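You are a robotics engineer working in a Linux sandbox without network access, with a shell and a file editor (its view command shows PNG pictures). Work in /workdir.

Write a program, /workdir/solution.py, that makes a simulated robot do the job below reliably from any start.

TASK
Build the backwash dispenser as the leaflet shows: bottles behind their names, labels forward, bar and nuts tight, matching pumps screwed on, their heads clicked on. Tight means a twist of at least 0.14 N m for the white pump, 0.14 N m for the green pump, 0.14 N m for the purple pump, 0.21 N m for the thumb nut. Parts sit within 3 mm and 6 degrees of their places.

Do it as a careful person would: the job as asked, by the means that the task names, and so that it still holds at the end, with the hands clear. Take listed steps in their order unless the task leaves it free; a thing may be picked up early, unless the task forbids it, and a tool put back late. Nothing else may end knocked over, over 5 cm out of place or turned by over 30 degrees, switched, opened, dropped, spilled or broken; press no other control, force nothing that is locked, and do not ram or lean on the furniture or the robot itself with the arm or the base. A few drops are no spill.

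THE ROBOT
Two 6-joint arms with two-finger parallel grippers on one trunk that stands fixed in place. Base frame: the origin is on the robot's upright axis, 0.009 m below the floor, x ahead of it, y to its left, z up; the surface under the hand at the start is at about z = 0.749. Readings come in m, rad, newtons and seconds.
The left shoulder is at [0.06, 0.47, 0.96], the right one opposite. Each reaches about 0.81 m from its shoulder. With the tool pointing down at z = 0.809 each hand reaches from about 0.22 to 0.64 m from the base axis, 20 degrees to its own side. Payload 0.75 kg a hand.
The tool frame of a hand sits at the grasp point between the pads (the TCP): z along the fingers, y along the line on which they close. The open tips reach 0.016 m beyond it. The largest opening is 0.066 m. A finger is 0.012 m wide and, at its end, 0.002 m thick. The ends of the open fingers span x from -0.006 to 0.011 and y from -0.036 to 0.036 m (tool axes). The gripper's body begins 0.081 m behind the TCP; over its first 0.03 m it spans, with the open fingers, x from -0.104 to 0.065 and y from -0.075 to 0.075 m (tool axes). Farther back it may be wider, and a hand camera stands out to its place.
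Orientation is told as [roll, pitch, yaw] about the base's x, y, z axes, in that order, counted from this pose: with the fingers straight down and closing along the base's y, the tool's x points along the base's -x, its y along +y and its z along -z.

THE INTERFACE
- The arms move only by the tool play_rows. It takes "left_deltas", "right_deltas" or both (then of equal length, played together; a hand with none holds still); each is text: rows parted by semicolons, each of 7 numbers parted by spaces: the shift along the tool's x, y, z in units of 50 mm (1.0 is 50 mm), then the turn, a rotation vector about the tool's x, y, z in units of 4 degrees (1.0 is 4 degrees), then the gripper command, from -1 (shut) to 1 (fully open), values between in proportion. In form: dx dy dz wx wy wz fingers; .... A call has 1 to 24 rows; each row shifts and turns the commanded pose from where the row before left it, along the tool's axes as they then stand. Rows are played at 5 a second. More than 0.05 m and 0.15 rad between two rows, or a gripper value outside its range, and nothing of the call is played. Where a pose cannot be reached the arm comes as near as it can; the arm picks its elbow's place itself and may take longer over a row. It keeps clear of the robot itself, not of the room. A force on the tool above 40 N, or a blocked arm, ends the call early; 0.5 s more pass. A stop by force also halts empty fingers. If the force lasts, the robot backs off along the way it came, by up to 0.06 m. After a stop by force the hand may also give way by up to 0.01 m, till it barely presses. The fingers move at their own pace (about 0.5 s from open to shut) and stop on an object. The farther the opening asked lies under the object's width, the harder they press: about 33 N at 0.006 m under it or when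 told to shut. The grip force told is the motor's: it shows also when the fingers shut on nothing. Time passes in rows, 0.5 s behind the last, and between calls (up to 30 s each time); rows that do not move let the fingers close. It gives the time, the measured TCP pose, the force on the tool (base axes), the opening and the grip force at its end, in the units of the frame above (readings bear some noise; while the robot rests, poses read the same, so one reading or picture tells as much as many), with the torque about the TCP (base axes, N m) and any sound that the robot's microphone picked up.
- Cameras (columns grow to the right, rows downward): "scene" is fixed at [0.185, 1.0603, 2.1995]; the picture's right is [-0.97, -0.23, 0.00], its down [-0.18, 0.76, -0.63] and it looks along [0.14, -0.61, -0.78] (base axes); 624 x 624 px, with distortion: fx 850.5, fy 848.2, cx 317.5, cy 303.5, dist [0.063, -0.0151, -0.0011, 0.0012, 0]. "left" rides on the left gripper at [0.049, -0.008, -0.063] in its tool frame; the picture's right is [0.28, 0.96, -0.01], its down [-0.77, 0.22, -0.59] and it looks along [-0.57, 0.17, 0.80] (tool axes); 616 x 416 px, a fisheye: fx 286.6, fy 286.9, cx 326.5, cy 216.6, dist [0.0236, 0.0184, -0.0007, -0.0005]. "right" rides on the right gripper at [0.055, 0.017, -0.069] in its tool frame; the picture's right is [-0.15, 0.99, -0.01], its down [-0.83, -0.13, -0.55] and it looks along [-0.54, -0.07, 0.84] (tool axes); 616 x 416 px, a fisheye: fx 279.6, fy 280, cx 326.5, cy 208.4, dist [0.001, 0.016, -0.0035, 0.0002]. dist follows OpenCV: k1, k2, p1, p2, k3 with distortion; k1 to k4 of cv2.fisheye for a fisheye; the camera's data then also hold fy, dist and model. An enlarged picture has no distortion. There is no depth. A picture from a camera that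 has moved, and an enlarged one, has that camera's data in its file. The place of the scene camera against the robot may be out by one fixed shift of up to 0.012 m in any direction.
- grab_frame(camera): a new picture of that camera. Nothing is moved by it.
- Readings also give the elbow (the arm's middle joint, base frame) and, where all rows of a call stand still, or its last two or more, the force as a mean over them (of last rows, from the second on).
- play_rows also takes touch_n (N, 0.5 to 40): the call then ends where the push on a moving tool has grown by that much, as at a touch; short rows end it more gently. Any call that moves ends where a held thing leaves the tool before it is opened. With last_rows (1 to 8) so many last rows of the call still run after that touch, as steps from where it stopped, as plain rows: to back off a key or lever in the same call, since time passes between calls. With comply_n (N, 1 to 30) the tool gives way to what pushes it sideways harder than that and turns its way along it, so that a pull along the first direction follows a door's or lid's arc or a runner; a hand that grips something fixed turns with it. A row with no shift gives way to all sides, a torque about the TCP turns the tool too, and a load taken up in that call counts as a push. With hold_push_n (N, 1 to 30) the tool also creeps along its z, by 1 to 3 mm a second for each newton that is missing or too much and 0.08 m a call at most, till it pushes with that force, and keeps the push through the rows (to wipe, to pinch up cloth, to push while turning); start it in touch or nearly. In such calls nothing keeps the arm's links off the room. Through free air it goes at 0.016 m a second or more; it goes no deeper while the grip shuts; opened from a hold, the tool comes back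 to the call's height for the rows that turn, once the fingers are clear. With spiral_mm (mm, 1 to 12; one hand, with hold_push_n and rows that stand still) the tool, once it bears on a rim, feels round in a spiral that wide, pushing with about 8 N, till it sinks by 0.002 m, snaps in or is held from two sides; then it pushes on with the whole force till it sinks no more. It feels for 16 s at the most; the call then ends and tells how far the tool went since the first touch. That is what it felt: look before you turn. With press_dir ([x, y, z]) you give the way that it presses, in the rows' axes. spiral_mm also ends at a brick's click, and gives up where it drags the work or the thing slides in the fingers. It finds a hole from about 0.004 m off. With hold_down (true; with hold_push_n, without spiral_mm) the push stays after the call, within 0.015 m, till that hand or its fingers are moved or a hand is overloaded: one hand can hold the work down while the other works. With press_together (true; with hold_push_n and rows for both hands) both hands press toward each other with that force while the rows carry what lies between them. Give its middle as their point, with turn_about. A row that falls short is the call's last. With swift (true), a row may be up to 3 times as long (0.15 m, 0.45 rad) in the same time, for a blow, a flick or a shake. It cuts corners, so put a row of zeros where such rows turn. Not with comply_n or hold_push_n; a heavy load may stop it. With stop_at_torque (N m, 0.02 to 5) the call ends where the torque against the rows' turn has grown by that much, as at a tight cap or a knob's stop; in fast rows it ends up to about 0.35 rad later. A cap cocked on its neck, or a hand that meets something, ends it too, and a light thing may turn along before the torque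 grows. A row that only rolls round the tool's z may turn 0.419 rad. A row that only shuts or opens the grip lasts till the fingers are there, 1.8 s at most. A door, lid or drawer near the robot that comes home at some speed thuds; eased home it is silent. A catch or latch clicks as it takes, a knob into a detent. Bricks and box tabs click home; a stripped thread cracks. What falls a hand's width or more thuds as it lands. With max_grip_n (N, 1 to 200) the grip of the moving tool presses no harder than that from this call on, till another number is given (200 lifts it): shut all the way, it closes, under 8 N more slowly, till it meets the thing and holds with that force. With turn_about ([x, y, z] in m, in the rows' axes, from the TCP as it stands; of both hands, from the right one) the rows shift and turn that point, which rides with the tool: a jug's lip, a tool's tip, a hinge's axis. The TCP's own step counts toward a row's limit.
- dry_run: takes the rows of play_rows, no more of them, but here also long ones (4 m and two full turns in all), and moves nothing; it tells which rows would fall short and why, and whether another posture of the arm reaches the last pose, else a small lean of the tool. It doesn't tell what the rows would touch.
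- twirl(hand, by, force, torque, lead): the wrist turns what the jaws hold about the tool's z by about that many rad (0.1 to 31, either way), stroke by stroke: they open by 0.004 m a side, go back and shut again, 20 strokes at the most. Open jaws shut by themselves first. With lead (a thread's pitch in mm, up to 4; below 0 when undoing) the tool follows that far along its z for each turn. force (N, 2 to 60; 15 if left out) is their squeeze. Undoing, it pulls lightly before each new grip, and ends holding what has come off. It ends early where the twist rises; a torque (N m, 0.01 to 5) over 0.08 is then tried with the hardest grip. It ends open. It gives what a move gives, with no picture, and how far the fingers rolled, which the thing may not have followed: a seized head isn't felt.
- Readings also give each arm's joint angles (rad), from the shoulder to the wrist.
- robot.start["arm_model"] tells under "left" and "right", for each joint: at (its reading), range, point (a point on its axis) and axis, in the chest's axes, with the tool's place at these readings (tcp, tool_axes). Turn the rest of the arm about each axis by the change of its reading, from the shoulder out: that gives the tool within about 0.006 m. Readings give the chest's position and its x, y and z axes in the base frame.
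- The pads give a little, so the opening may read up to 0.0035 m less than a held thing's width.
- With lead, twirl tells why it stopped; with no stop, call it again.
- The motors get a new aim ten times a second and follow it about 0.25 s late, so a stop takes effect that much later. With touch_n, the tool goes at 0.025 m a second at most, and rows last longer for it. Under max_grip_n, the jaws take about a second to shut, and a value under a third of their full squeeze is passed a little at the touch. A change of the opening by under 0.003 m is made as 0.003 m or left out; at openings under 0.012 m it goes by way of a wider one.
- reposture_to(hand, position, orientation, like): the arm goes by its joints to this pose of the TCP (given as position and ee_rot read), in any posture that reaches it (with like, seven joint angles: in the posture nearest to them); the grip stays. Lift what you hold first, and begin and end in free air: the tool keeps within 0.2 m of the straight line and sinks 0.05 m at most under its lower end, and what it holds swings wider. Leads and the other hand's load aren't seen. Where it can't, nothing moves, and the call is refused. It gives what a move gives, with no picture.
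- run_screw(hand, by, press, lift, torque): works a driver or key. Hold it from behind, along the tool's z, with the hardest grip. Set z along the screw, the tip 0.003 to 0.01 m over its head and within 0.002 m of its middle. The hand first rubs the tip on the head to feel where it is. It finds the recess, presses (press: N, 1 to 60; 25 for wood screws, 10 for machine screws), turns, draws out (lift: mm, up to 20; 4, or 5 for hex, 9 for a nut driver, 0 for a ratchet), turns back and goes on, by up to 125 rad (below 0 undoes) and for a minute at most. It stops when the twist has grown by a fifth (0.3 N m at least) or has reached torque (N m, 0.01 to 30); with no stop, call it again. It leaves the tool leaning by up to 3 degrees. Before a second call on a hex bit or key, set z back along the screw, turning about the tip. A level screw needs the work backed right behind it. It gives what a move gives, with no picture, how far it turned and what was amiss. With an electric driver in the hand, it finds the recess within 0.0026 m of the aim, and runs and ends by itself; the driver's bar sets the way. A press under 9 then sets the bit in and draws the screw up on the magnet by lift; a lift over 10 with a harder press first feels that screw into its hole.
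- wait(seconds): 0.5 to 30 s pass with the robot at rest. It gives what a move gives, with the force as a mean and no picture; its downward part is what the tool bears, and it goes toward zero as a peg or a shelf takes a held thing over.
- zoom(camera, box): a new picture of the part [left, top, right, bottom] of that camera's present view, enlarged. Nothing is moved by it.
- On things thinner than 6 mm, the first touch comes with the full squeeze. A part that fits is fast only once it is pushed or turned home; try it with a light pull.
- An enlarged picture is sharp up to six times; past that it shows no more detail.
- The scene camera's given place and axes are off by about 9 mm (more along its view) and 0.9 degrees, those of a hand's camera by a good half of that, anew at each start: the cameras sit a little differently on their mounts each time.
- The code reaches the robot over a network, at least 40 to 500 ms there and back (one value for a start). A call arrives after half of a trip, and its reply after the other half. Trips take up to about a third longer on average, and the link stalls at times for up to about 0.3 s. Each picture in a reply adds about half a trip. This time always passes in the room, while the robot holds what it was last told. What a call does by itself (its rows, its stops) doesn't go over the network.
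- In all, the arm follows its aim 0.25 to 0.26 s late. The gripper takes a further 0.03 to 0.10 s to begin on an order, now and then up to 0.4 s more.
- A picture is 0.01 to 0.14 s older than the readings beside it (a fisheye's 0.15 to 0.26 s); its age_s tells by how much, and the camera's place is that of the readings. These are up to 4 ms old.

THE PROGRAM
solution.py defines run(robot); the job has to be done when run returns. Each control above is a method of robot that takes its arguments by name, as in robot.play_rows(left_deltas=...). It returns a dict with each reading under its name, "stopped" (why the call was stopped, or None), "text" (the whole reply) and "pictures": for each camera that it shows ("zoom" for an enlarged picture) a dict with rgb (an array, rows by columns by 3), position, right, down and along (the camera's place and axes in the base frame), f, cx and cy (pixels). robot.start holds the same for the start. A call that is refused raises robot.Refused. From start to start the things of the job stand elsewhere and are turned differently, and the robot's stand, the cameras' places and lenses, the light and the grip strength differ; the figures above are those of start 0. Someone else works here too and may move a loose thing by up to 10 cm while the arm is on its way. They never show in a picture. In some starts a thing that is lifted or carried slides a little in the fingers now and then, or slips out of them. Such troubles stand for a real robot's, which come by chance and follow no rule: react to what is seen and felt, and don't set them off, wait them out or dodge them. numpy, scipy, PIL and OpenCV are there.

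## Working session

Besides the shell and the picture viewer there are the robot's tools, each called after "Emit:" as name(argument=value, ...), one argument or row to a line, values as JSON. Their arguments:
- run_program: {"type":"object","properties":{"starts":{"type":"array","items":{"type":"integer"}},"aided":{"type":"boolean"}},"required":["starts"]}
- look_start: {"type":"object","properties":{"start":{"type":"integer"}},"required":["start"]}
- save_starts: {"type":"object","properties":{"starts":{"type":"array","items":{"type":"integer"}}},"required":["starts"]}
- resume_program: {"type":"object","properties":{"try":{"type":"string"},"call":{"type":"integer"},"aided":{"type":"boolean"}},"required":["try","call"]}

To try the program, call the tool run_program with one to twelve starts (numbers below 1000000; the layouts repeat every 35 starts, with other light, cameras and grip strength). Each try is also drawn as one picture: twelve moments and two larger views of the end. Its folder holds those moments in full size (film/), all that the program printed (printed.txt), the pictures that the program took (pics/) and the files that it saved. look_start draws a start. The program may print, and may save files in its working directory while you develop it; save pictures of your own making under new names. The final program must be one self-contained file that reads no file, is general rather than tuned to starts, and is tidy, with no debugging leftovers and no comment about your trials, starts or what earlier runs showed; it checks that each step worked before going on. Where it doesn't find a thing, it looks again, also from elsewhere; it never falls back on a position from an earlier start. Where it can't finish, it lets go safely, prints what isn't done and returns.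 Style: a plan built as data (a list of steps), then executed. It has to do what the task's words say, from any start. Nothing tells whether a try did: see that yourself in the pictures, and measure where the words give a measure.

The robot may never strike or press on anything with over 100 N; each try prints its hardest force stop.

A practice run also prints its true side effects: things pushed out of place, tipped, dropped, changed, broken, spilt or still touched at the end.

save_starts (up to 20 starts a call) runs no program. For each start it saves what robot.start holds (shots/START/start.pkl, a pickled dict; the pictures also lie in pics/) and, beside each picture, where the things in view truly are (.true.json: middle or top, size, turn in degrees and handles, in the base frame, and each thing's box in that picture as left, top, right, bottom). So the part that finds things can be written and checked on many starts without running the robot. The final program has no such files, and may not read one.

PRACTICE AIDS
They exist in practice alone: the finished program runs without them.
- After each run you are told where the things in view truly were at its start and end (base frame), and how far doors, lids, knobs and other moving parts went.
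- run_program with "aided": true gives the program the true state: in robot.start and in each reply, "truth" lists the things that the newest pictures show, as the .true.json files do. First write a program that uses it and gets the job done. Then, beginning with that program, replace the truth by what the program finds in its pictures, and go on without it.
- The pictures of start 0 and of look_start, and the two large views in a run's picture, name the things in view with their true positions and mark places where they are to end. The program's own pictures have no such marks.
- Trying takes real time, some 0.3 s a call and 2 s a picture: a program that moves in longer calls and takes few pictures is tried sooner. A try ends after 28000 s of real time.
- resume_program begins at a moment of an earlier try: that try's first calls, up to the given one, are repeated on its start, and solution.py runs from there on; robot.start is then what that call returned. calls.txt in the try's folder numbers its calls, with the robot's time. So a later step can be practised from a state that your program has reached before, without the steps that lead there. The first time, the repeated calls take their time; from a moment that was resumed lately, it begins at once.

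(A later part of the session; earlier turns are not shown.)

```bash
cd /workdir && cat src/e_fit.py src/f_bench.py
```

```text
# ---------------------------------------------------------------- fitting shapes to pictures

FAINT = 0.02  # the step in log brightness per pixel that counts as half an edge
DRAWS = np.random.default_rng(0).standard_normal((1500, 7))
DRAWS[0] = 0


def outline(thing, view, others):
    """The thing's visible edge points: pixels, normals, and how its shift, turn and size move them across the edge."""
    local = thing.shape.edges(thing.inner(view.eye))
    points = thing.outer(local)
    seen = view.sees(points, [thing, *others])
    points = points[seen]
    pixels = view.project(points)
    along = unit(view.project(thing.outer(local + 1e-4 * thing.shape.tangents)[seen]) - pixels)
    normals = along[:, ::-1] * [1, -1]
    depth = (points - view.eye) @ view.pose[:3, 2]
    slope = np.c_[normals * view.f, -np.sum(normals * (pixels - view.centre), 1)] @ view.pose[:3, :3].T / depth[:, None]
    lever = points - thing.place
    return pixels, normals, np.c_[slope, np.cross(lever, slope), np.sum(lever * slope, 1)]


def edge_profiles(view, pixels, normals, reach):
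    """The strength of edges that run square to each normal, at whole pixels from -reach to reach."""
    offsets = np.arange(-reach - 1, reach + 2)
    grid = pixels[:, None, None] + normals[:, None, None] * offsets[:, None, None] \
        + (normals[:, ::-1] * [1, -1])[:, None, None] * np.array([-1, 1])[:, None]
    values = sample(view.log, grid)
    middle = values[:, :, 0] + values[:, :, 1]
    across, along = norm(middle[:, 2:] - middle[:, :-2]) / 4, norm(values[:, 1:-1, 0] - values[:, 1:-1, 1]) / 2
    return np.maximum(across - along, 0)


def nearest_edges(view, pixels, normals, reach):
    """How far along each normal the likeliest edge lies, and how clear it is (0 to 1)."""
    strength = edge_profiles(view, pixels, normals, reach + 1)
    before, middle, after = strength[:, :-2], strength[:, 1:-1], strength[:, 2:]
    offsets = np.arange(-reach, reach + 1)
    merit = np.sqrt(middle) * ((middle >= before) & (middle > after)) * np.exp(-(offsets / (reach + 1)) ** 2)
    at = np.arange(len(pixels)), merit.argmax(1)
    fine = 0.5 * (after[at] - before[at]) / np.maximum(2 * middle[at] - before[at] - after[at], 1e-6)
    clear = middle[at] ** 2 / (middle[at] ** 2 + FAINT ** 2) * (merit[at] > 0)
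    return offsets[at[1]] + np.clip(fine, -0.5, 0.5), clear


def leeway(across, height, yaw=0.0, tilt=0.0, size=0.0):
    return np.diag([across, across, height, tilt, tilt, yaw, size])


def fit(thing, views, spread, others=()):
    """Move the thing, within about spread, to where its edges lie on those in the views.

    Gives the share of its visible edges that the views bear out.
    """
    pose, size = thing.pose, thing.size
    others = [other for other in others if other is not thing and norm(other.place - pose[:3, 3]) < 0.3]

    def outlines(amounts):
        change = spread @ amounts
        thing.pose, thing.size = nudged(pose, change[:6]), size * (1 + change[6])
        found = [(view, *outline(thing, view, others)) for view in views]
        return [entry for entry in found if len(entry[1]) >= 12]

    amounts = np.zeros(7)
    found = outlines(amounts)
    views = [entry[0] for entry in found]
    if not views:
        return 0.0
    every = sum(len(entry[1]) for entry in found) // 300 + 1
    effect = np.vstack([entry[3][::every] for entry in found]) @ spread
    doubt = np.median(norm(effect))
    reach = int(np.clip(4 * doubt, 6, 80))
    profiles = np.vstack([edge_profiles(v, pixels[::every], normals[::every], reach) for v, pixels, normals, _ in found])
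    profiles = profiles / (profiles + 2 * FAINT)
    votes = np.concatenate([np.full(len(entry[1][::every]), sum(norm(v.eye - entry[0].eye) < 0.001 for v in views) ** -0.7)
                            for entry in found])
    votes = votes / votes.sum()
    trials, scatter = 1.3 * DRAWS, np.eye(7)
    for _ in range(6):
        merit = ndimage.gaussian_filter1d(profiles, max(0.25 * np.median(norm(effect @ scatter)), 0.5), axis=1)
        columns = np.clip(trials @ effect.T + reach + 0.5, 0, 2 * reach).astype(int)
        best = trials[np.argsort(0.001 * np.sum(trials ** 2, 1) - merit[np.arange(len(merit)), columns] @ votes)[:20]]
        scatter = 0.6 * np.linalg.cholesky(np.cov(best.T) + 1e-4 * np.eye(7))
        trials = np.repeat(best, len(DRAWS) // 20, axis=0) + DRAWS @ scatter.T
    amounts = best[0]
    support = 0.0
    for width in (0.0012, 0.0008, 0.0006, 0.0005, 0.0005):
        normal, pull, borne, expected = np.eye(7), -amounts, 0.0, 1e-9
        for view, pixels, normals, effect in outlines(amounts):
            detail = np.median(norm(effect[:, :3]))
            offset, clear = nearest_edges(view, pixels, normals, 2 + int(width * detail))
            noise = 0.5 + 0.25 * width * detail
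            weight = clear / (1 + (offset / noise) ** 2) / (1.5 * noise) ** 2
            effect = effect @ spread
            normal, pull = normal + effect.T * weight @ effect, pull + effect.T @ (weight * offset)
            borne += detail * np.sum(clear * np.exp(-(offset / (2 * noise)) ** 2))
            expected += detail * len(clear)
        amounts, support = amounts + np.linalg.solve(normal, pull), borne / expected
    outlines(amounts)
    return support


class Overhead:
    """The edges of several views, laid over one another on level planes. They agree where an edge has that height."""

    CELL = 0.002
    CORNER = np.array([0.1, -0.72])
    CELLS = (384, 720)

    def __init__(self, views):
        self.views, self.spectra = views, {}
        self.places = self.CORNER + self.CELL * np.stack(np.indices(self.CELLS), -1)

    def flat(self, view, z):
        """The view's picture on the plane at height z, and how much it counts in each cell."""
        to_camera = view.pose[:3, :3].T @ np.c_[[0, self.CELL, 0], [self.CELL, 0, 0], [*self.CORNER, z] - view.eye]
        warp = np.array([[view.f, 0, view.centre[0]], [0, view.f, view.centre[1]], [0, 0, 1]]) @ to_camera
        image, free = (cv2.warpPerspective(image, warp, self.CELLS[::-1], flags=cv2.WARP_INVERSE_MAP | cv2.INTER_LINEAR,
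                                           borderMode=cv2.BORDER_REPLICATE) for image in (view.log, view.free))
        way = np.insert(self.places[4::8, 4::8], 2, z, axis=-1) - view.eye
        detail = np.clip(0.001 * view.f * -way[..., 2] / norm(way) ** 2, 0, 1) * (way @ view.pose[:3, 2] > 0.02)
        return image, free * cv2.resize(np.float32(detail ** 2), self.CELLS[::-1])

    def edges(self, z):
        """For each cell a complex number: its size is the edge's clearness, its angle twice the edge's direction."""
        total, weights = np.zeros(self.CELLS, np.complex64), 0.3
        for view in self.views:
            image, weight = self.flat(view, z)
            gx, gy = (cv2.Sobel(image, -1, *order, scale=1 / 8) for order in ((0, 1), (1, 0)))
            xx, yy, xy = (cv2.transform(product, np.ones((1, 3))) for product in (gx * gx, gy * gy, gx * gy))
            share = weight / (xx + yy + (2 * FAINT) ** 2)
            total.real += (yy - xx) * share
            total.imag -= 2 * xy * share
            weights = weights + weight
        return total / weights

    def candidates(self, kind, stance, size, count):
        """The likeliest poses of a kind of thing: the stance, turned about the upright and shifted over the table."""
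        shape, sky = KINDS[kind].shape, 10 * stance[2, :3]
        period = KINDS[kind].period if abs(stance[2, 2]) > 0.9 else 2 * np.pi
        points, tangents = apply(stance, size * shape.edges(sky)), shape.tangents @ stance[:3, :3].T
        on_top = (np.abs(tangents[:, 2]) < 0.6) & ~shape.hides(shape.edges(sky), sky, -0.001)
        layers = np.round((points[on_top, 2].max() - points[:, 2]) / 0.005)
        found, counts = np.unique(layers[on_top], return_counts=True)
        levels = {round(np.median(points[level, 2]), 3): level
                  for level in (on_top & (layers == layer) for layer in found[counts > 0.3 * counts.max()])}
        for z in levels.keys() - self.spectra.keys():
            self.spectra[z] = fft.fft2(self.edges(z))
        best, best_yaw = np.zeros(self.CELLS, np.float32), np.zeros(self.CELLS)
        for yaw in np.arange(0, period + 1e-6, 0.009 / np.ptp(points[:, :2], axis=0).max()):
            spectrum = 0
            for z, level in levels.items():
                cells = np.round(points[level] @ rot_z(yaw).T / self.CELL).astype(int)
                stencil = np.zeros(self.CELLS, np.complex64)
                np.add.at(stencil, tuple(cells.T[:2]), (tangents[level] @ rot_z(yaw).T @ [1, 1j, 0]) ** 2)
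                spectrum = spectrum + self.spectra[z] * fft.fft2(stencil).conj()
            score = fft.ifft2(spectrum).real
            best_yaw[score > best] = yaw
            best = np.maximum(best, score)
        peaks = sorted(zip(*np.nonzero((best == ndimage.maximum_filter(best, 13)) & (best > 0.2 * best.max()))),
                       key=lambda cell: -best[cell])
        return [frame([*self.places[cell], 0], rot_z(best_yaw[cell])) @ stance for cell in peaks[:count]]


# ---------------------------------------------------------------- what stands on the table

GREENNESS = {"white": 0.0, "green": 0.16, "purple": -0.22}
PAINTED_RING = {"bottle": (17, 86), "pump": (9, 11), "head": (7, 13)}  # radius and height of a ring inside it, mm
BORNE_OUT = 0.42  # the least share of a thing's edges that has to show


def greenness(points, views, things):
    """How much greener than grey the points look, or None where no view shows them."""
    values = [sample(view.log, view.project(points))[view.sees(points, things)] @ [-0.5, 1, -0.5] for view in views]
    values = np.concatenate(values)
    return np.median(values) if len(values) else None


def colour_of(thing, views, others):
    if thing.kind not in PAINTED_RING:
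        return None
    ring = Shape().circle(0, *PAINTED_RING[thing.kind], 12).points
    value = greenness(thing.outer(ring), views, others) or 0.0
    return min(GREENNESS, key=lambda colour: abs(GREENNESS[colour] - value))


LABEL = np.stack(np.meshgrid(np.arange(-16, 17), -26, np.arange(46, 76)), -1)[0] / 1000


def bottle_side(bottle, side):
    """Points where a label would be on that side of the bottle, counted from the front, and the side's normal."""
    turn = rot_z(side * np.pi / 2)
    return bottle.outer(LABEL.reshape(-1, 3) @ turn.T), -bottle.pose[:3, :3] @ turn[:, 1]


def lettering(bottle, views, others):
    """How much print shows on each side of a bottle. NaN for a side not seen."""
    amounts = np.full(4, np.nan)
    for side in range(4):
        points, normal = bottle_side(bottle, side)
        readings = []
        for view in views:
            way = view.eye - points.mean(0)
            detail = view.f * (way @ normal) / (way @ way)
            seen = view.sees(points, others) if detail > 250 and unit(way) @ normal > 0.15 else [False]
            if np.mean(seen) > 0.7:
                patch = sample(view.log, view.project(points)).mean(-1).reshape(LABEL.shape[:2])
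                fine = np.abs(patch - cv2.GaussianBlur(patch, (0, 0), 2.5)).ravel()
                readings.append((detail, np.percentile(fine[seen], 65)))
        if readings:
            amounts[side] = np.median([amount for _, amount in sorted(readings)[-3:]])
    return amounts


def face_label_forward(bottle, views, others):
    """Turn the bottle's frame so that its front is the labelled side. False if the views leave that open."""
    amounts = lettering(bottle, views, others)
    side = np.argmax(np.nan_to_num(amounts, nan=0.016))
    known = amounts[side] > 0.016 or np.isnan(amounts).sum() == 1
    if known:
        bottle.pose = bottle.pose @ frame(axes=rot_z(side * np.pi / 2))
    return known


def face_spout_forward(head, views, others):
    """Turn the head's frame to where the spout shows, between two edges, if that is clearly not at its front."""
    spout = Shape()
    for side in (-1, 1):
        spout.line([0, -14, 16.7], [0, -28, 16.7], 10, 2.9 * side)

    def clearness(pose):
        trial, total = Thing("spout", pose, head.size, spout), 0.0
        for view in views:
            points = trial.outer(spout.edges(trial.inner(view.eye)))
            seen, pixels = view.sees(points, others).reshape(2, -1).all(0), view.project(points)
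            reach = 2 + int(0.0005 * view.f / norm(view.eye - head.place))
            clear = nearest_edges(view, pixels, unit(pixels - np.roll(pixels, 10, 0)), reach)[1].reshape(2, -1)
            paint = sample(view.log, view.project(np.vstack([head.outer([0, 0, 0.018]), points.reshape(2, -1, 3).mean(0)])))
            total += np.sum(seen * clear.min(0) / (1 + norm(paint[1:] - paint[0]) ** 2))
        return total

    views = [view for view in views if view.sees(head.outer(head.shape.points)).any()]
    best = max((head.pose @ frame(axes=rot_z(yaw)) for yaw in np.arange(0, 2 * np.pi, 0.06)), key=clearness)
    if clearness(best) > 1.2 * clearness(head.pose) + 1:
        head.pose = best


def name_plates(base, side):
    """Points on the three name plates, were they on that side (-1: front, 1: back) of the base."""
    return np.array([base.outer(np.array([[slot * PITCH + x, side * 36.1, z] for x in range(-28, 29, 4)
                                          for z in (18, 22, 26)]) / 1000) for slot in (-1, 0, 1)])


def colours_of_names(base, side, views, things):
    """The colours of the name plates on that side of the base, along its x. None if none show there."""
    values = [greenness(plate, views, things) for plate in name_plates(base, side)]
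    if None in values or np.diff(np.sort(values)).min() < 0.06:
        return None
    return [sorted(GREENNESS, key=GREENNESS.get)[rank] for rank in np.argsort(np.argsort(values))]


class Bench:
    """The table and all that is known to stand on it."""

    def __init__(self):
        self.height, self.size = 0.74, 1.0
        self.edges = np.zeros((0, 3))  # a place (x, y, 1) times a row is its distance in from an edge of the table
        robot = Shape().box([-600, -130, 812], [600, 360, 842]).rod(-470, 70, 842, 1000).rod(470, 70, 842, 1000)
        self.fixtures = {"robot": Thing("robot", frame([0.06, 0, 0], rot_z(np.pi / 2)), shape=robot)}
        self.parts = [Thing(kind) for kind in ("base", "bar", "stud", "stud", "nut", "nut")]
        self.parts += [Thing(kind, colour=colour) for kind in PAINTED_RING for colour in GREENNESS]
        self.base = self.one("base")
        for part in self.parts[1:]:
            host = {"pump": "bottle", "head": "pump"}.get(part.kind)
            part.host = self.one(host, part.colour) if host else self.base
        for stud, nut, along in zip(self.all("stud"), self.all("nut"), (-POST, POST)):
            stud.along, stud.mounted, nut.host = along, True, stud
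        self.missing = [part for part in self.parts if not part.mounted]

    @property
    def things(self):
        unplaced = self.missing + (self.riders(self.base) if self.base in self.missing else [])
        return [*self.fixtures.values(), *(part for part in self.parts if part not in unplaced)]

    def all(self, kind):
        return [part for part in self.parts if part.kind == kind]

    def one(self, kind, colour=None):
        return next(part for part in self.all(kind) if part.colour == colour)

    def but(self, *things):
        return [thing for thing in self.things if thing not in things]

    def riders(self, thing):
        """All that is mounted on the thing, or on what is mounted on it."""
        direct = [part for part in self.parts if part.mounted and part.host is thing]
        return direct + [rider for part in direct for rider in self.riders(part)]

    def move(self, thing, pose):
        for rider in self.riders(thing):
            rider.pose = pose @ inverse(thing.pose) @ rider.pose
        thing.pose = pose

    def refit(self, thing, views, spread, guesses=()):
        """Fit the thing to the views, from its pose or from the guesses. False, and no change, if they don't show it."""
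        trials = [Thing(thing.kind, pose, thing.size) for pose in guesses or [thing.pose]]
        supports = [fit(trial, views, spread, self.but(thing)) for trial in trials]
        seen = max(supports) > BORNE_OUT
        if seen:
            self.move(thing, trials[np.argmax(supports)].pose)
        return seen

    def in_from_edge(self, points):
        return np.min(points[..., :2] @ self.edges[:, :2].T + self.edges[:, 2], -1)

    def has_room_for(self, thing):
        return all(other.distance(thing.outer([[0, 0, 0.01]]))[0] > 0.006 for other in self.things)

    def search(self, overhead, kind, stance):
        """All things of a kind that rest in that stance, clear of the known things, and how well each shows."""
        spread = leeway(0.003, 0.003, 0.04)
        if self.base.pose is None:
            spread = leeway(0.008, 0.008, 0.04, size=0.05)
        count = 3 if kind in ("base", "bar") else 30
        for pose in overhead.candidates(kind, shifted(stance, UP * self.height), self.size, count):
            thing = Thing(kind, pose, self.size)
            if self.has_room_for(thing) and fit(thing, overhead.views, spread, self.things) > 0.5 * BORNE_OUT:
                if kind == "head":
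                    face_spout_forward(thing, overhead.views, self.things)
                support = fit(thing, overhead.views, 0.3 * spread, self.things)
                thing.colour = colour_of(thing, overhead.views, self.things)
                if support > BORNE_OUT:
                    yield support, thing

    def stances(self, kind):
        """How the missing things of a kind may rest. One that was seen before may have fallen since."""
        parts = [part for part in self.missing if part.kind == kind]
        if parts:
            yield frame(UP * KINDS[kind].waits_at * self.size / 1000)
        if any(part.pose is not None for part in parts):
            yield from (resting(kind, self.size, *fall) for fall in KINDS[kind].falls)

    def find_missing(self, overhead):
        """Where several kinds of thing would fit in one place, the best seen wins."""
        def wanted(kind, colour):
            return [part for part in self.missing if (part.kind, part.colour) == (kind, colour)]

        if self.base in self.missing:
            for _, found in sorted(self.search(overhead, "base", np.eye(4)), key=lambda entry: -entry[0])[:1]:
                self.enter(self.base, found)
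        if self.base in self.missing:
            return
        sightings = [sighting for kind in KINDS for stance in self.stances(kind)
                     for sighting in self.search(overhead, kind, stance)]
        for _, found in sorted(sightings, key=lambda entry: -entry[0]):
            if wanted(found.kind, found.colour) and self.has_room_for(found):
                self.enter(wanted(found.kind, found.colour)[0], found)

    def confirm(self, views):
        """See which loose parts are still about where they were last seen."""
        for part in self.parts:
            if part.pose is not None and not part.mounted and not part.is_over_seat:
                self.missing = [other for other in self.missing if other is not part]
                spread = leeway(0.008, 0.001, 0.05) if part is self.base else leeway(0.002, 0.001, 0.02)
                if not self.refit(part, views, spread):
                    self.lose(part)

    def lose(self, *parts):
        """Note that these parts have to be looked for. One that is fast on the base is wherever the base is."""
        for part in (self.base if part.engaged else part for part in parts):
            if part not in self.missing:
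                part.mounted = False
                self.missing.append(part)

    def enter(self, part, found):
        """Note where a part was found. The first sight of some parts also tells of what they stand on."""
        first_sight = part.pose is None
        if first_sight:
            part.pose, part.size = found.pose, found.size
        if first_sight and part is self.base:
            self.height, self.size = part.place[2], part.size
            for stud in self.all("stud"):
                stud.pose, stud.size = stud.seat, part.size
        if first_sight and part.kind == "bar":
            self.fixtures["rest"] = Thing("rest", part.at(0, 0, -12), self.size, Shape().rod(0, 58, 0, 10))
        if "stand" not in self.fixtures and all(pump.pose is not None for pump in self.all("pump")):
            feet = np.array([pump.at(0, 0, -100)[:3, 3] for pump in self.all("pump")])
            shape = Shape().box([-95, -22, 0], [95, 22, 99]).box([-95, -30, 0], [95, 30, 8])
            self.fixtures["stand"] = Thing("stand", frame(feet.mean(0), rot_z(bearing(feet[0] - feet[1]))), self.size, shape)
        if part is self.base and part.pose[:, 0] @ found.pose[:, 0] < 0:
            found.pose = found.pose @ frame(axes=rot_z(np.pi))
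        self.move(part, found.pose)
        self.missing.remove(part)

    def find_leaflet(self, points):
        """The leaflet bears most of the feature points: it is the slab that they span."""
        points = points[(points[:, 2] > self.height + 0.02) & (norm(points[:, :2]) < 1.2)]
        near = np.ones(len(points), bool)
        for limit in (0.1, 0.03, 0.01, 0.005):
            middle = np.median(points[near], 0)
            axes = np.linalg.svd(unit(points[near] - middle), full_matrices=False)[2]
            near = np.abs((points - middle) @ axes[2]) < limit
        normal = axes[2] * -np.sign(axes[2, 0])
        across = unit(np.cross(UP, normal))
        pose = frame(middle, np.c_[across, np.cross(normal, across), normal])
        low, high = np.percentile(apply(inverse(pose), points[near]) * 1000, [0.5, 99.5], axis=0)
        blank = max(25, 420 - (high - low)[0])
        self.fixtures["leaflet"] = Thing("leaflet", pose, shape=Shape().box(low - [blank, 200, 120], high + [blank, 25, 0]))

    def find_edges(self, overhead):
        """The near edge and the sides of the table: the clearest long lines that have all things behind them."""
        edges = overhead.edges(self.height) * (overhead.places[..., 0] > 0.2)  # not the robot's own plate
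        feet = np.array([thing.place for thing in self.parts])

        def clearest(angles, span):
            lines = [(angle, offset) for angle in angles
                     for offset in np.min(feet @ heading(angle)) - np.arange(0.02, 0.45, 0.002)]
            middle = np.array([0.45, 0.0, 0.0])
            places = np.array([middle + (offset - middle @ heading(angle)) * heading(angle)
                               + np.linspace(-span, span, 100)[:, None] * heading(angle + np.pi / 2) for angle, offset in lines])
            cells = (places[..., :2] - Overhead.CORNER)[..., ::-1] / Overhead.CELL
            along = np.float32(np.pad((edges * -np.exp(-2j * np.mean(angles))).real, ((0, 1), (1, 1))))
            angle, offset = lines[np.argmax(sample(along, cells + [1, 0]).mean(1))]
            self.edges = np.vstack([self.edges, [np.cos(angle), np.sin(angle), -offset]])
            return angle

        inward = clearest(np.arange(-0.25, 0.25, 0.004), 0.5)
        for side in (-1, 1):
            clearest(inward + side * np.pi / 2 + np.array([-0.01, 0, 0.01]), 0.2)

    def lean(self):
        """The turn about the table's middle that makes it level, going by the feet of the things on it."""
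        feet = np.array([thing.at(0, 0, -KINDS[thing.kind].waits_at)[:3, 3] for thing in self.parts
                         if thing.kind in ("base", "bottle", "pump", "head", "nut")])
        middle = feet.mean(0)
        slope = np.linalg.lstsq((feet - middle)[:, :2], (feet - middle)[:, 2], rcond=None)[0]
        return frame(middle, rot([-slope[1], slope[0], 0])) @ frame(-middle), middle[2]
```

```bash
cd /workdir && cat src/g_plan.py src/h_rig.py
```

```text
# ---------------------------------------------------------------- choosing grips, places and ways

# In millimetres: height of the pads' middle on the thing, how far the tips reach past it, width of the thing there,
# opening to come with. In radians: greatest lean of the tool, direction of the fingers' flat side on the thing and
# how far that may be off.
Grip = namedtuple("Grip", "height depth width opening lean facing sector")
GRIPS = {
    "bottle": Grip(108, 8, 22.3, 46, 0.7, 0, np.pi),
    "bar": Grip(3.5, 6.5, 41.2, 60, 0.4, 0, 0.01),
    "nut": Grip(8.5, 5.5, 25.2, 40, 0.8, 0, np.pi),
    "pump": Grip(9.5, 7, 30.3, 44, 1.1, 0, np.pi),
    "head": Grip(15, 9, 22.5, 40, 0.7, np.pi / 2, 0.7),
}
# Millimetres over its seat at which a thing is clear of everything, meets its host, has surely gone in,
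# and comes to rest without screwing or pressing.
Descent = namedtuple("Descent", "clear mouth caught loose")
DESCENTS = {
    "bottle": Descent(130, 20, 10, 0),
    "bar": Descent(52, 27, 7, 0),
    "nut": Descent(42, 12, 9.8, 6.5),
    "pump": Descent(108, 13, 10.8, 7.5),
    "head": Descent(38, 9, 7.8, 5),
}
YAWS, LEANS = np.arange(48) * np.pi / 24, np.arange(12) / 10
ATTITUDES = np.array([[tool_pose([0, 0, 0], yaw, lean) for yaw in YAWS] for lean in LEANS])
TURNED = (np.arange(len(YAWS))[:, None] + np.arange(len(YAWS))) % len(YAWS)
PAD, TIP = 0.003, 0.016  # the middle of the finger tips, along the tool's x and z
HOVER = 0.03
Leg = namedtuple("Leg", "arm grip goal cost")  # grip: the tool's pose in the thing's frame


def hand_balls(opening):
    """Balls that wrap the hand: middles in the tool's frame, and radii."""
    balls = [(3 + x * (6 + 23 * back), side * (500 * opening + 2 + y * 22 * back), 16 - 66 * back, 1 + 6 * back)
             for back in (0, 0.15, 0.35, 0.65, 1) for x, y in ((-1, 0.3), (0, 1), (1, 0.3)) for side in (-1, 1)]
    balls += [(x, y, -85, 20) for x in (-12, 12) for y in range(-60, 61, 30)]
    balls += [(55, y, -77, 17) for y in (-10, 10)] + [(x, 0, -117, 34) for x in (-95, -50, 25)]
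    balls += [(0, 0, z, 48) for z in (-125, -165, -205)]
    return np.array(balls) / 1000


def clearance(poses, balls, things, table):
    """The least room between the balls, carried to each of the poses, and the things or the table."""
    middles = poses[..., None, :3, 3] + balls[:, :3] @ np.swapaxes(poses[..., :3, :3], -1, -2)
    distances = middles[..., 2] - table
    for thing in things:
        distances = np.minimum(distances, thing.distance(middles))
    return np.min(distances - balls[:, 3], -1)


def grips_on(thing):
    """The tool's pose in the thing's frame, for each lean and yaw."""
    grip = GRIPS[thing.kind]
    return frame([0, 0, grip.height * thing.size / 1000]) @ ATTITUDES @ frame([-PAD, 0, grip.depth / 1000 - TIP])


def grip_costs(rig, thing, pose, rise, obstacles=None):
    """How ill each grip (arm, lean, yaw) suits the thing at pose. Without obstacles, only the reach counts."""
    grip, tools = GRIPS[thing.kind], pose @ grips_on(thing)
    raised = frame(UP * rise) @ tools
    costs = np.array([0.7 * arm.strain(tools) + 0.3 * arm.strain(raised) for arm in rig.arms])
    off = np.abs(wrap(YAWS - grip.facing, np.pi))
    costs += np.where(off <= grip.sector, 0.2 * (off / grip.sector) ** 2 * (grip.sector < 1), np.inf)
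    costs += np.where(LEANS <= grip.lean, LEANS ** 2, np.inf)[:, None]
    usable = np.isfinite(costs).any(0)
    if obstacles is not None:
        way = np.array([frame(UP * height) for height in (0.005, min(rise, HOVER))])[:, None] @ tools[usable]
        room = clearance(way, hand_balls(grip.opening * thing.size / 1000), obstacles, rig.bench.height - 0.008).min(0)
        costs[:, usable] += np.where(room > 0, 4 * np.maximum(1 - room / 0.008, 0) ** 2, np.inf)
    return costs


def cheapest_legs(first, second):
    """For each turn of the thing on its way, the least cost of one grip that serves both ends."""
    return (first[:, :, None] + second[:, :, TURNED]).min((0, 1, 3))


def best_leg(rig, thing, first, second, goal, turn):
    costs = first + second[:, :, TURNED[turn]]
    hand, lean, yaw = np.unravel_index(costs.argmin(), costs.shape)
    return Leg(rig.arms[hand], grips_on(thing)[lean, yaw], goal @ frame(axes=rot_z(YAWS[turn])), costs.min())


def alike_turns(thing):
    """The turns with which the thing sits equally well in its seat."""
    return np.arange(0, len(YAWS), {"nut": 1, "pump": 1, "bar": len(YAWS) // 2}.get(thing.kind, len(YAWS)))


def descent_of(thing):
    return Descent(*np.array(DESCENTS[thing.kind]) * thing.size / 1000)


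def seat_rise(thing):
    return descent_of(thing).clear


def lift_of(thing):
    """How far the thing has to rise straight up from where it is."""
    if thing.is_over_seat:
        return max(seat_rise(thing) - gap(thing.seat, thing.pose)[2], HOVER)
    return 0.1 * thing.size if thing.kind == "pump" else HOVER


def pick_costs(rig, thing):
    return grip_costs(rig, thing, thing.pose, lift_of(thing), rig.bench.but(thing))


def direct_leg(rig, thing, seat):
    """The best single grip that takes the thing from where it is to its seat."""
    first, last = pick_costs(rig, thing), grip_costs(rig, thing, seat, seat_rise(thing), rig.bench.but(thing))
    turns = alike_turns(thing)
    return best_leg(rig, thing, first, last, seat, turns[cheapest_legs(first, last)[turns].argmin()])


class Floor:
    """A map of the table in which each cell tells, bit by bit, which things are near. The last bit is the table's edge."""

    CELL = 0.004
    CORNER = np.array([0.0, -0.8])

    def __init__(self, bench, margins, edge_margin):
        places = self.CORNER + self.CELL * np.stack(np.indices((240, 400)), -1)
        self.bits = ((bench.in_from_edge(places) < edge_margin) | (places[..., 0] < 0.22)) << len(margins)
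        for bit, (thing, margin) in enumerate(margins.items()):
            for height in (0.005, 0.016):
                self.bits |= (thing.distance(np.insert(places, 2, bench.height + height, -1)) < margin) << bit

    def under(self, points):
        """The bits that any point in each set of points has."""
        cells = np.clip((points[..., :2] - self.CORNER) / self.CELL + 0.5, 0, np.array(self.bits.shape) - 1).astype(int)
        return np.bitwise_or.reduce(self.bits[cells[..., 0], cells[..., 1]], -1)


def footprint(thing):
    """Points some 2 cm apart that cover the thing as seen from above, in its own frame."""
    points = thing.shape.edges(10 * UP) * [thing.size, thing.size, 0]
    points = points[np.argsort(-norm(points))]
    return points[np.unique(np.round(points / 0.022), axis=0, return_index=True)[1]]


def staging_leg(rig, thing, seat, keep_clear=()):
    """The best way to a free place on the table from which one grip takes the thing to its seat."""
    bench = rig.bench
    others = bench.but(thing)
    small = thing.kind in ("nut", "head")
    margins = {other: 0.06 if small and other.kind in ("base", "bottle", "stand", "leaflet") else 0.025 for other in others}
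    margins.update({ghost: 0.03 for ghost in keep_clear})
    margins.update({ghost: 0.07 for ghost in keep_clear[-1:] if small})
    floor = Floor(bench, margins, 0.015)
    first, last = pick_costs(rig, thing), grip_costs(rig, thing, seat, seat_rise(thing), None if keep_clear else others)
    last = last[:, :, TURNED[alike_turns(thing)]].min(2)
    outlines = np.array([footprint(thing) @ rot_z(yaw).T for yaw in YAWS])

    def rated(place, obstacles=None):
        free = floor.under(place + outlines) == 0
        if not free.any():
            return np.inf, None
        middle = grip_costs(rig, thing, frame(place), HOVER, obstacles)
        costs = np.where(free, cheapest_legs(first, middle) + np.minimum(cheapest_legs(last, middle), 20), np.inf)
        way = norm(place - thing.place) + norm(place - seat[:3, 3])
        return costs.min() + way, best_leg(rig, thing, first, middle, frame(place), costs.argmin())

    places = [np.array([x, y, bench.height]) for x in np.arange(0.27, 0.63, 0.025) for y in np.arange(-0.55, 0.56, 0.025)]
    places.sort(key=lambda place: rated(place)[0])
    for first_place in range(0, 60, 6):
        cost, leg = min((rated(place, others) for place in places[first_place:first_place + 6]), key=lambda entry: entry[0])
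        if np.isfinite(cost):
            return leg._replace(cost=cost)
    return Leg(None, None, None, np.inf)


STATIONS = np.array([-POST, -PITCH, 0, PITCH, POST]) / (2 * POST) + 0.5  # from one post to the other
MOVING_PRICE = {"nut": 0.8, "head": 0.8, "bottle": 1.2, "bar": 3.0}
Pull = namedtuple("Pull", "end start goal")  # which post, from where to where


def base_faults(rig, posts, limit):
    """For each pair of post places, by how much it misses what the arms need, and what it costs them."""
    stations = posts[:, None, 0] + STATIONS[:, None] * (posts[:, None, 1] - posts[:, None, 0])
    reach = {arm: arm.distance(stations) for arm in rig.arms}
    upright = np.minimum(*reach.values())
    along = 0.075 * unit(posts[:, 1] - posts[:, 0])
    pump_arm, bottle_arm, bar_arm = (rig.nearest_arm(rig.bench.all(kind)[0].place) for kind in ("pump", "bottle", "bar"))
    bar_wrist = np.minimum(bar_arm.distance(stations[:, 2] + along), bar_arm.distance(stations[:, 2] - along))
    missing = np.maximum(upright - limit, 0).sum(1) + np.maximum(reach[pump_arm][:, 1:4] - 0.655, 0).sum(1)
    cost = 12 * np.maximum(upright - 0.52, 0).sum(1) + np.clip((bar_wrist - 0.54) / 0.04, 0, 1) * 15 \
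        + np.clip((reach[pump_arm] - 0.62) / 0.07, 0, 1).sum(1) * 1.5 \
        + np.clip((reach[bottle_arm][:, 1:4] - 0.63) / 0.05, 0, 1).sum(1) * 1.5
    return missing, cost


def towed(posts, ends, shifts):
    """Both posts along pulls on one of them. The other post trails like a trailer's axle."""
    which = np.arange(len(posts))
    head, tail = posts[which, ends] @ [1, 1j], posts[which, 1 - ends] @ [1, 1j]
    shift = (shifts @ [1, 1j])[:, None] * np.linspace(0.125, 1, 8)
    length = np.abs(head - tail)[:, None]
    slant = 2 * np.arctan(np.tan(np.angle((head - tail)[:, None] / shift) / 2) * np.exp(-np.abs(shift) / length))
    head = head[:, None] + shift
    pair = np.stack([head, head - length * np.exp(1j * (np.angle(shift) + slant))], -1)
    pair = np.where(ends[:, None, None] == 0, pair, pair[..., ::-1])
    return np.stack([pair.real, pair.imag], -1)


def can_tow(arm, starts, shifts):
    """Roughly, whether the arm can hold a post all along each pull with a finger behind it."""
    ends = np.stack([starts, starts + shifts])
    out, way = unit(ends.mean(0) - arm.shoulder[:2]), unit(shifts)
    along = np.sum(out * way, -1)[:, None]
    out = unit(unit(out - along * way) + np.clip(along, -0.5, 0) * way)
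    return (arm.distance(ends).max(0) < 0.555) | (arm.distance(ends - 0.12 * out).max(0) < 0.56)


def base_between(base, posts):
    return Thing("base", frame([*posts.mean(0), base.pose[2, 3]], rot_z(bearing(posts[1] - posts[0]))), base.size)


def plan_pulls(rig, chance):
    """Pulls that bring the base where each nut and pump can be turned from straight above.

    Gives the pulls, the things that are in their way, and the base along that way.
    """
    bench, base = rig.bench, rig.bench.base
    posts = base.outer([[-POST / 1000, 0, 0], [POST / 1000, 0, 0]])[None, :, :2]
    rim = footprint(base)
    here = np.vstack([apply(base.pose, rim + UP * height) for height in (0.005, 0.016)])
    others = [thing for thing in bench.but(base) if thing.kind not in ("pump", "stud")]
    margins = {thing: min(0.02, thing.distance(here).min() - 0.004) for thing in others}
    on_the_way = Floor(bench, margins, min(0.003, bench.in_from_edge(here).min() - 0.004))
    at_the_end = Floor(bench, {t: 0.055 if t.kind in ("nut", "head") else m for t, m in margins.items()}, 0.0)
    prices = np.array([MOVING_PRICE.get(thing.kind, 1000) for thing in others] + [1000])

    def touched(floor, pairs):
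        along = unit(pairs[..., 1, :] - pairs[..., 0, :])
        axes = np.stack([along, along[..., ::-1] * [-1, 1]], -2)
        middles = pairs.mean(-2).reshape(len(pairs), -1, 2)
        return np.bitwise_or.reduce([floor.under(middles + (point @ axes).reshape(middles.shape)) for point in rim[:, :2]])

    def price(bits):
        return (bits[:, None] >> np.arange(len(prices)) & 1) @ prices

    spent, bits, stories, best = np.zeros(1), np.zeros(1, int), [()], (500, None, None)
    for count in range(6):
        missing, cost = base_faults(rig, posts, 0.547 if count else 0.556)
        in_the_way = bits | touched(at_the_end, posts)
        total = spent + cost + price(in_the_way) + 1000 * (missing > 0)
        if total.min() < best[0]:
            best = total.min(), stories[total.argmin()], in_the_way[total.argmin()]
        promise = spent + 0.5 * cost + price(bits) + 12 * missing
        order = [k for k in np.argsort(promise) if spent[k] + price(bits[k:k + 1])[0] + 1 < best[0]]
        if not order:
            break
        distinct = np.sort(np.unique(np.round(posts[order] / 0.035), axis=0, return_index=True)[1])[:150]
        parents = chance.choice(np.array(order)[distinct], 24000)
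        ends = chance.integers(2, size=len(parents))
        shifts = unit(chance.normal(size=(len(parents), 2))) * (0.012 + 0.29 * chance.random((len(parents), 1)) ** 1.5)
        starts = posts[parents, ends]
        held = np.any([can_tow(arm, starts, shifts) for arm in rig.arms], axis=0)
        steady = np.sum(shifts * unit(posts[parents, 1 - ends] - starts), -1) < 0.09
        parents, ends, shifts, starts = (values[held & steady] for values in (parents, ends, shifts, starts))
        ways = towed(posts[parents], ends, shifts)
        posts, spent, bits = ways[:, -1], spent[parents] + 1 + 3 * norm(shifts), bits[parents] | touched(on_the_way, ways)
        stories = [stories[parent] + ((Pull(end, start, start + shift), way),)
                   for parent, end, start, shift, way in zip(parents, ends, starts, shifts, ways)]
    _, story, in_the_way = best
    if story is None:
        raise Failed("there is no way to draw the base within reach")
    ghosts = [base] + [base_between(base, pair) for _, way in story for pair in way]
    return [pull for pull, _ in story], [thing for bit, thing in enumerate(others) if in_the_way >> bit & 1], ghosts


# ---------------------------------------------------------------- moving about and looking

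# ahead, to the arm's own side, lean
SURVEY_STOPS = [(0.30, 0.45, -0.15), (0.52, 0.44, 0.1), (0.47, 0.18, 0.1), (0.31, 0.12, -0.15)]
SURVEY_VARIANTS = [(0.0, 0.0), (-0.1, -0.6), (0.06, 0.6)]  # shift to the arm's own side, yaw


class Rig:
    """The robot and what it knows of the table."""

    def __init__(self, robot):
        self.arms = [Arm(robot, hand) for hand in HANDS]
        self.scene = Camera(robot, "scene")
        self.bench = Bench()
        self.views = []  # of the last survey
        self.chance = np.random.default_rng(0)

    def nearest_arm(self, point):
        return min(self.arms, key=lambda arm: arm.distance(point))

    def route(self, arm, goal):
        """The postures on the lowest way to goal that leaves room round the hand and its load."""
        balls, things = hand_balls(arm.width), self.bench.but(arm.held)
        if arm.held:
            load = apply(arm.hold, arm.held.shape.edges(np.ones(3))[::3] * arm.held.size)
            balls = np.vstack([balls, np.insert(load, 3, 0.0, 1)])

        def shortfall(postures):
            poses = np.array([arm.pose_at(q) for a, b in zip([arm.q] + postures, postures)
                              for q in np.linspace(a, b, int(norm((b - a) * [25, 25, 20, 10, 10, 6])) + 2)])
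            room, places = clearance(poses, balls, things, self.bench.height), poses[:, :3, 3]
            near_ends = np.minimum(*(room[end] + 0.2 * norm(places - places[end]) for end in (0, -1)))
            return np.max(np.minimum(0.03, near_ends - 0.003) - room)

        routes = [[goal]]
        for stretch, height in itertools.product((0.58, 0.47), self.bench.height + np.arange(0.1, 0.36, 0.04)):
            routes.append([arm.drawn_in(shifted(pose, UP * max(height - pose[2, 3], 0)), stretch)
                           for pose in (arm.pose, goal)] + [goal])
        least, best = np.inf, None
        for poses in routes:
            postures = [arm.solve(pose) for pose in poses]
            if all(posture is not None for posture in postures) and (lack := shortfall(postures)) < least - 0.002:
                least, best = lack, postures
            if least <= 0:
                break
        if best is None:
            raise Setback("the place is out of reach")
        return best

    def go(self, arm, goal):
        for _ in range(3):
            if all(arm.swing([posture]) for posture in self.route(arm, goal) if norm(posture - arm.q) > 0.02):
                return
        raise Setback("the arm was stopped on its way")

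    def park(self, arm):
        if norm(gap(arm.pose, arm.rest)[:3]) > 0.03:
            self.go(arm, arm.rest)

    def travel(self, arm, goal):
        """Put the other arm away, then take this one to goal."""
        self.park(self.arms[arm is self.arms[0]])
        self.go(arm, goal)

    def approach(self, arm, goal):
        """Travel to a goal close over something. A long move can end a centimetre off, so it ends higher up."""
        self.travel(arm, arm.drawn_in(shifted(goal, UP * 0.02), 0.585))
        arm.glide(arm.drawn_in(goal, 0.59))

    def survey(self):
        """Look over the whole table, from other places each time, until all parts are found."""
        bench = self.bench
        for shift, yaw in SURVEY_VARIANTS:
            self.views = []
            for arm in self.arms:
                side = SIDE[arm.hand]
                for ahead, aside, lean in SURVEY_STOPS:
                    self.travel(arm, arm.drawn_in(tool_pose([ahead, side * (aside + shift), 1.03], side * yaw, lean)))
                    self.views.append(arm.camera.wide())
            self.park(self.arms[-1])
            self.views += [self.scene.look([x, y, bench.height + 0.04] + STAR * [0.17, 0.2, 0.05])
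                           for x in (0.34, 0.56) for y in (-0.33, 0, 0.33)]
            if bench.base.pose is not None:
                bench.confirm(self.views)
            overhead = Overhead(self.views)
            bench.find_missing(overhead)
            if not bench.missing:
                return overhead
        raise Failed(f"the {bench.missing[0]} is nowhere to be seen")

    def level(self, views):
        """Tip the frame that the calibration gave until the table is level in it."""
        turn, self.bench.height = self.bench.lean()
        for arm in self.arms:
            origin = frame(arm.chain.points[0])
            arm.errors[12:] = gap(origin, turn @ arm.foot() @ origin)[:5]
        self.scene.errors = gap(self.scene.told, turn @ self.scene.pose)
        for thing in self.bench.things:
            thing.pose = turn @ thing.pose if thing.kind == "leaflet" else frame(apply(turn, thing.place), thing.pose[:3, :3])
        for view in views:
            view.place()

    def face_view(self, points, normal):
        """A view of points on an upright face, from the best place that a hand can get to. None if there is none."""
        count, middle, options = 6000, points.mean(0), []
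        for arm in self.arms:
            poses = self.chance.choice(ATTITUDES.reshape(-1, 4, 4), count)
            in_picture = unit(self.chance.uniform([-0.25, -0.5, 1], [0.25, -0.25, 1], (count, 3)))
            sight = np.einsum("nij,nj->ni", poses[:, :3, :3], in_picture @ arm.mount[:3, :3].T)
            distance = self.chance.uniform(0.2, 0.35, count)
            poses[:, :3, 3] = middle - sight * distance[:, None] - poses[:, :3, :3] @ arm.mount[:3, 3]
            merit = np.minimum(-sight @ normal, 0.6) - 0.05 * arm.strain(poses) - distance
            usable = np.isfinite(merit) & (-sight @ normal > 0.16) & (poses[:, 0, 3] > 0.2)
            poses, merit = poses[usable], merit[usable]
            free = clearance(poses, hand_balls(arm.width), self.bench.things, self.bench.height) > 0.035
            options += zip(merit[free], itertools.repeat(arm), poses[free])
        for _, arm, pose in sorted(options, key=lambda option: -option[0])[:300]:
            if arm.camera.preview(pose).sees(points, self.bench.things).mean() > 0.9 and arm.solve(pose) is not None:
                self.travel(arm, pose)
                return arm.camera.look(middle + 1.3 * (points - middle))
        return None

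    def lookout(self, arm, pose, thing):
        """A pose to one side of the given one from which much of the thing shows, past the hand's load."""
        back, others = unit(pose[:3, 0] * [1, 1, 0]), self.bench.but(arm.held)

        def merit(option):
            view = arm.camera.preview(option)
            shift = option[:3, 3] - pose[:3, 3]
            shown = view.sees(thing.outer(thing.shape.edges(view.eye)), others).mean()
            return 0.4 * np.log(shown + 0.02) + 5 * min(abs(np.cross(back, shift)[2]), 0.035) - 2 * norm(shift)

        return max((arm.drawn_in(shifted(pose, behind * back + aside * side * np.cross(UP, back)))
                    for behind in (0, 0.03, 0.07, 0.11) for aside in (0.04, 0.08, 0.12) for side in (-1, 1)), key=merit)

    def spot(self, arm, thing, spread):
        """Look at the thing from where the hand is, and fit it. False if it isn't there."""
        views = [arm.camera.look_at(thing, 0.02 if thing.kind == "head" else 0.004 + 2.5 * spread[0, 0])]
        if thing.kind == "head" and self.bench.refit(thing, views, spread):
            face_spout_forward(thing, views, self.bench.but(thing))
            spread = spread * [0.3, 0.3, 0.3, 1, 1, 1, 1]
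        return self.bench.refit(thing, views, spread)

    def spot_base(self, arm):
        """See where the base has got to, after it was pulled or twisted."""
        bench = self.bench
        views = [arm.camera.wide(), self.scene.look_at(bench.base, 0.05)]
        guesses = [bench.base.at(x, y, 0) for x in (-20, 0, 20) for y in (-15, 0, 15)]
        return bench.refit(bench.base, views, leeway(0.007, 0.001, 0.05), guesses) \
            and bench.refit(bench.base, views, leeway(0.002, 0.0003, 0.012))

    def see_hold(self, arm):
        """See how the held thing lies in the fingers. False if it can't be made out."""
        thing = arm.held
        thing.pose = arm.pose @ arm.hold
        view = arm.camera.look_at(thing, 0.008)
        view.carried = []
        axes, pads = arm.pose[:3, :3], apply(arm.pose, [PAD, 0, TIP / 2])
        spread = np.zeros((7, 7))
        spread[:3, :3], spread[3:6, 3:6] = axes * [0.0015, 0.0005, 0.0015], axes * [0.008, 0.03, 0.03]
        spread[:3, 3:6] = -skew(thing.place - pads) @ spread[3:6, 3:6]
        seen = any(self.bench.refit(thing, [view], share * spread) for share in (1, 3, 6))
        arm.hold = inverse(arm.pose) @ thing.pose
        return seen

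    def check_hold(self, arm):
        if not self.see_hold(arm):
            raise Setback(f"the {arm.held} doesn't lie in the fingers as it should")
```

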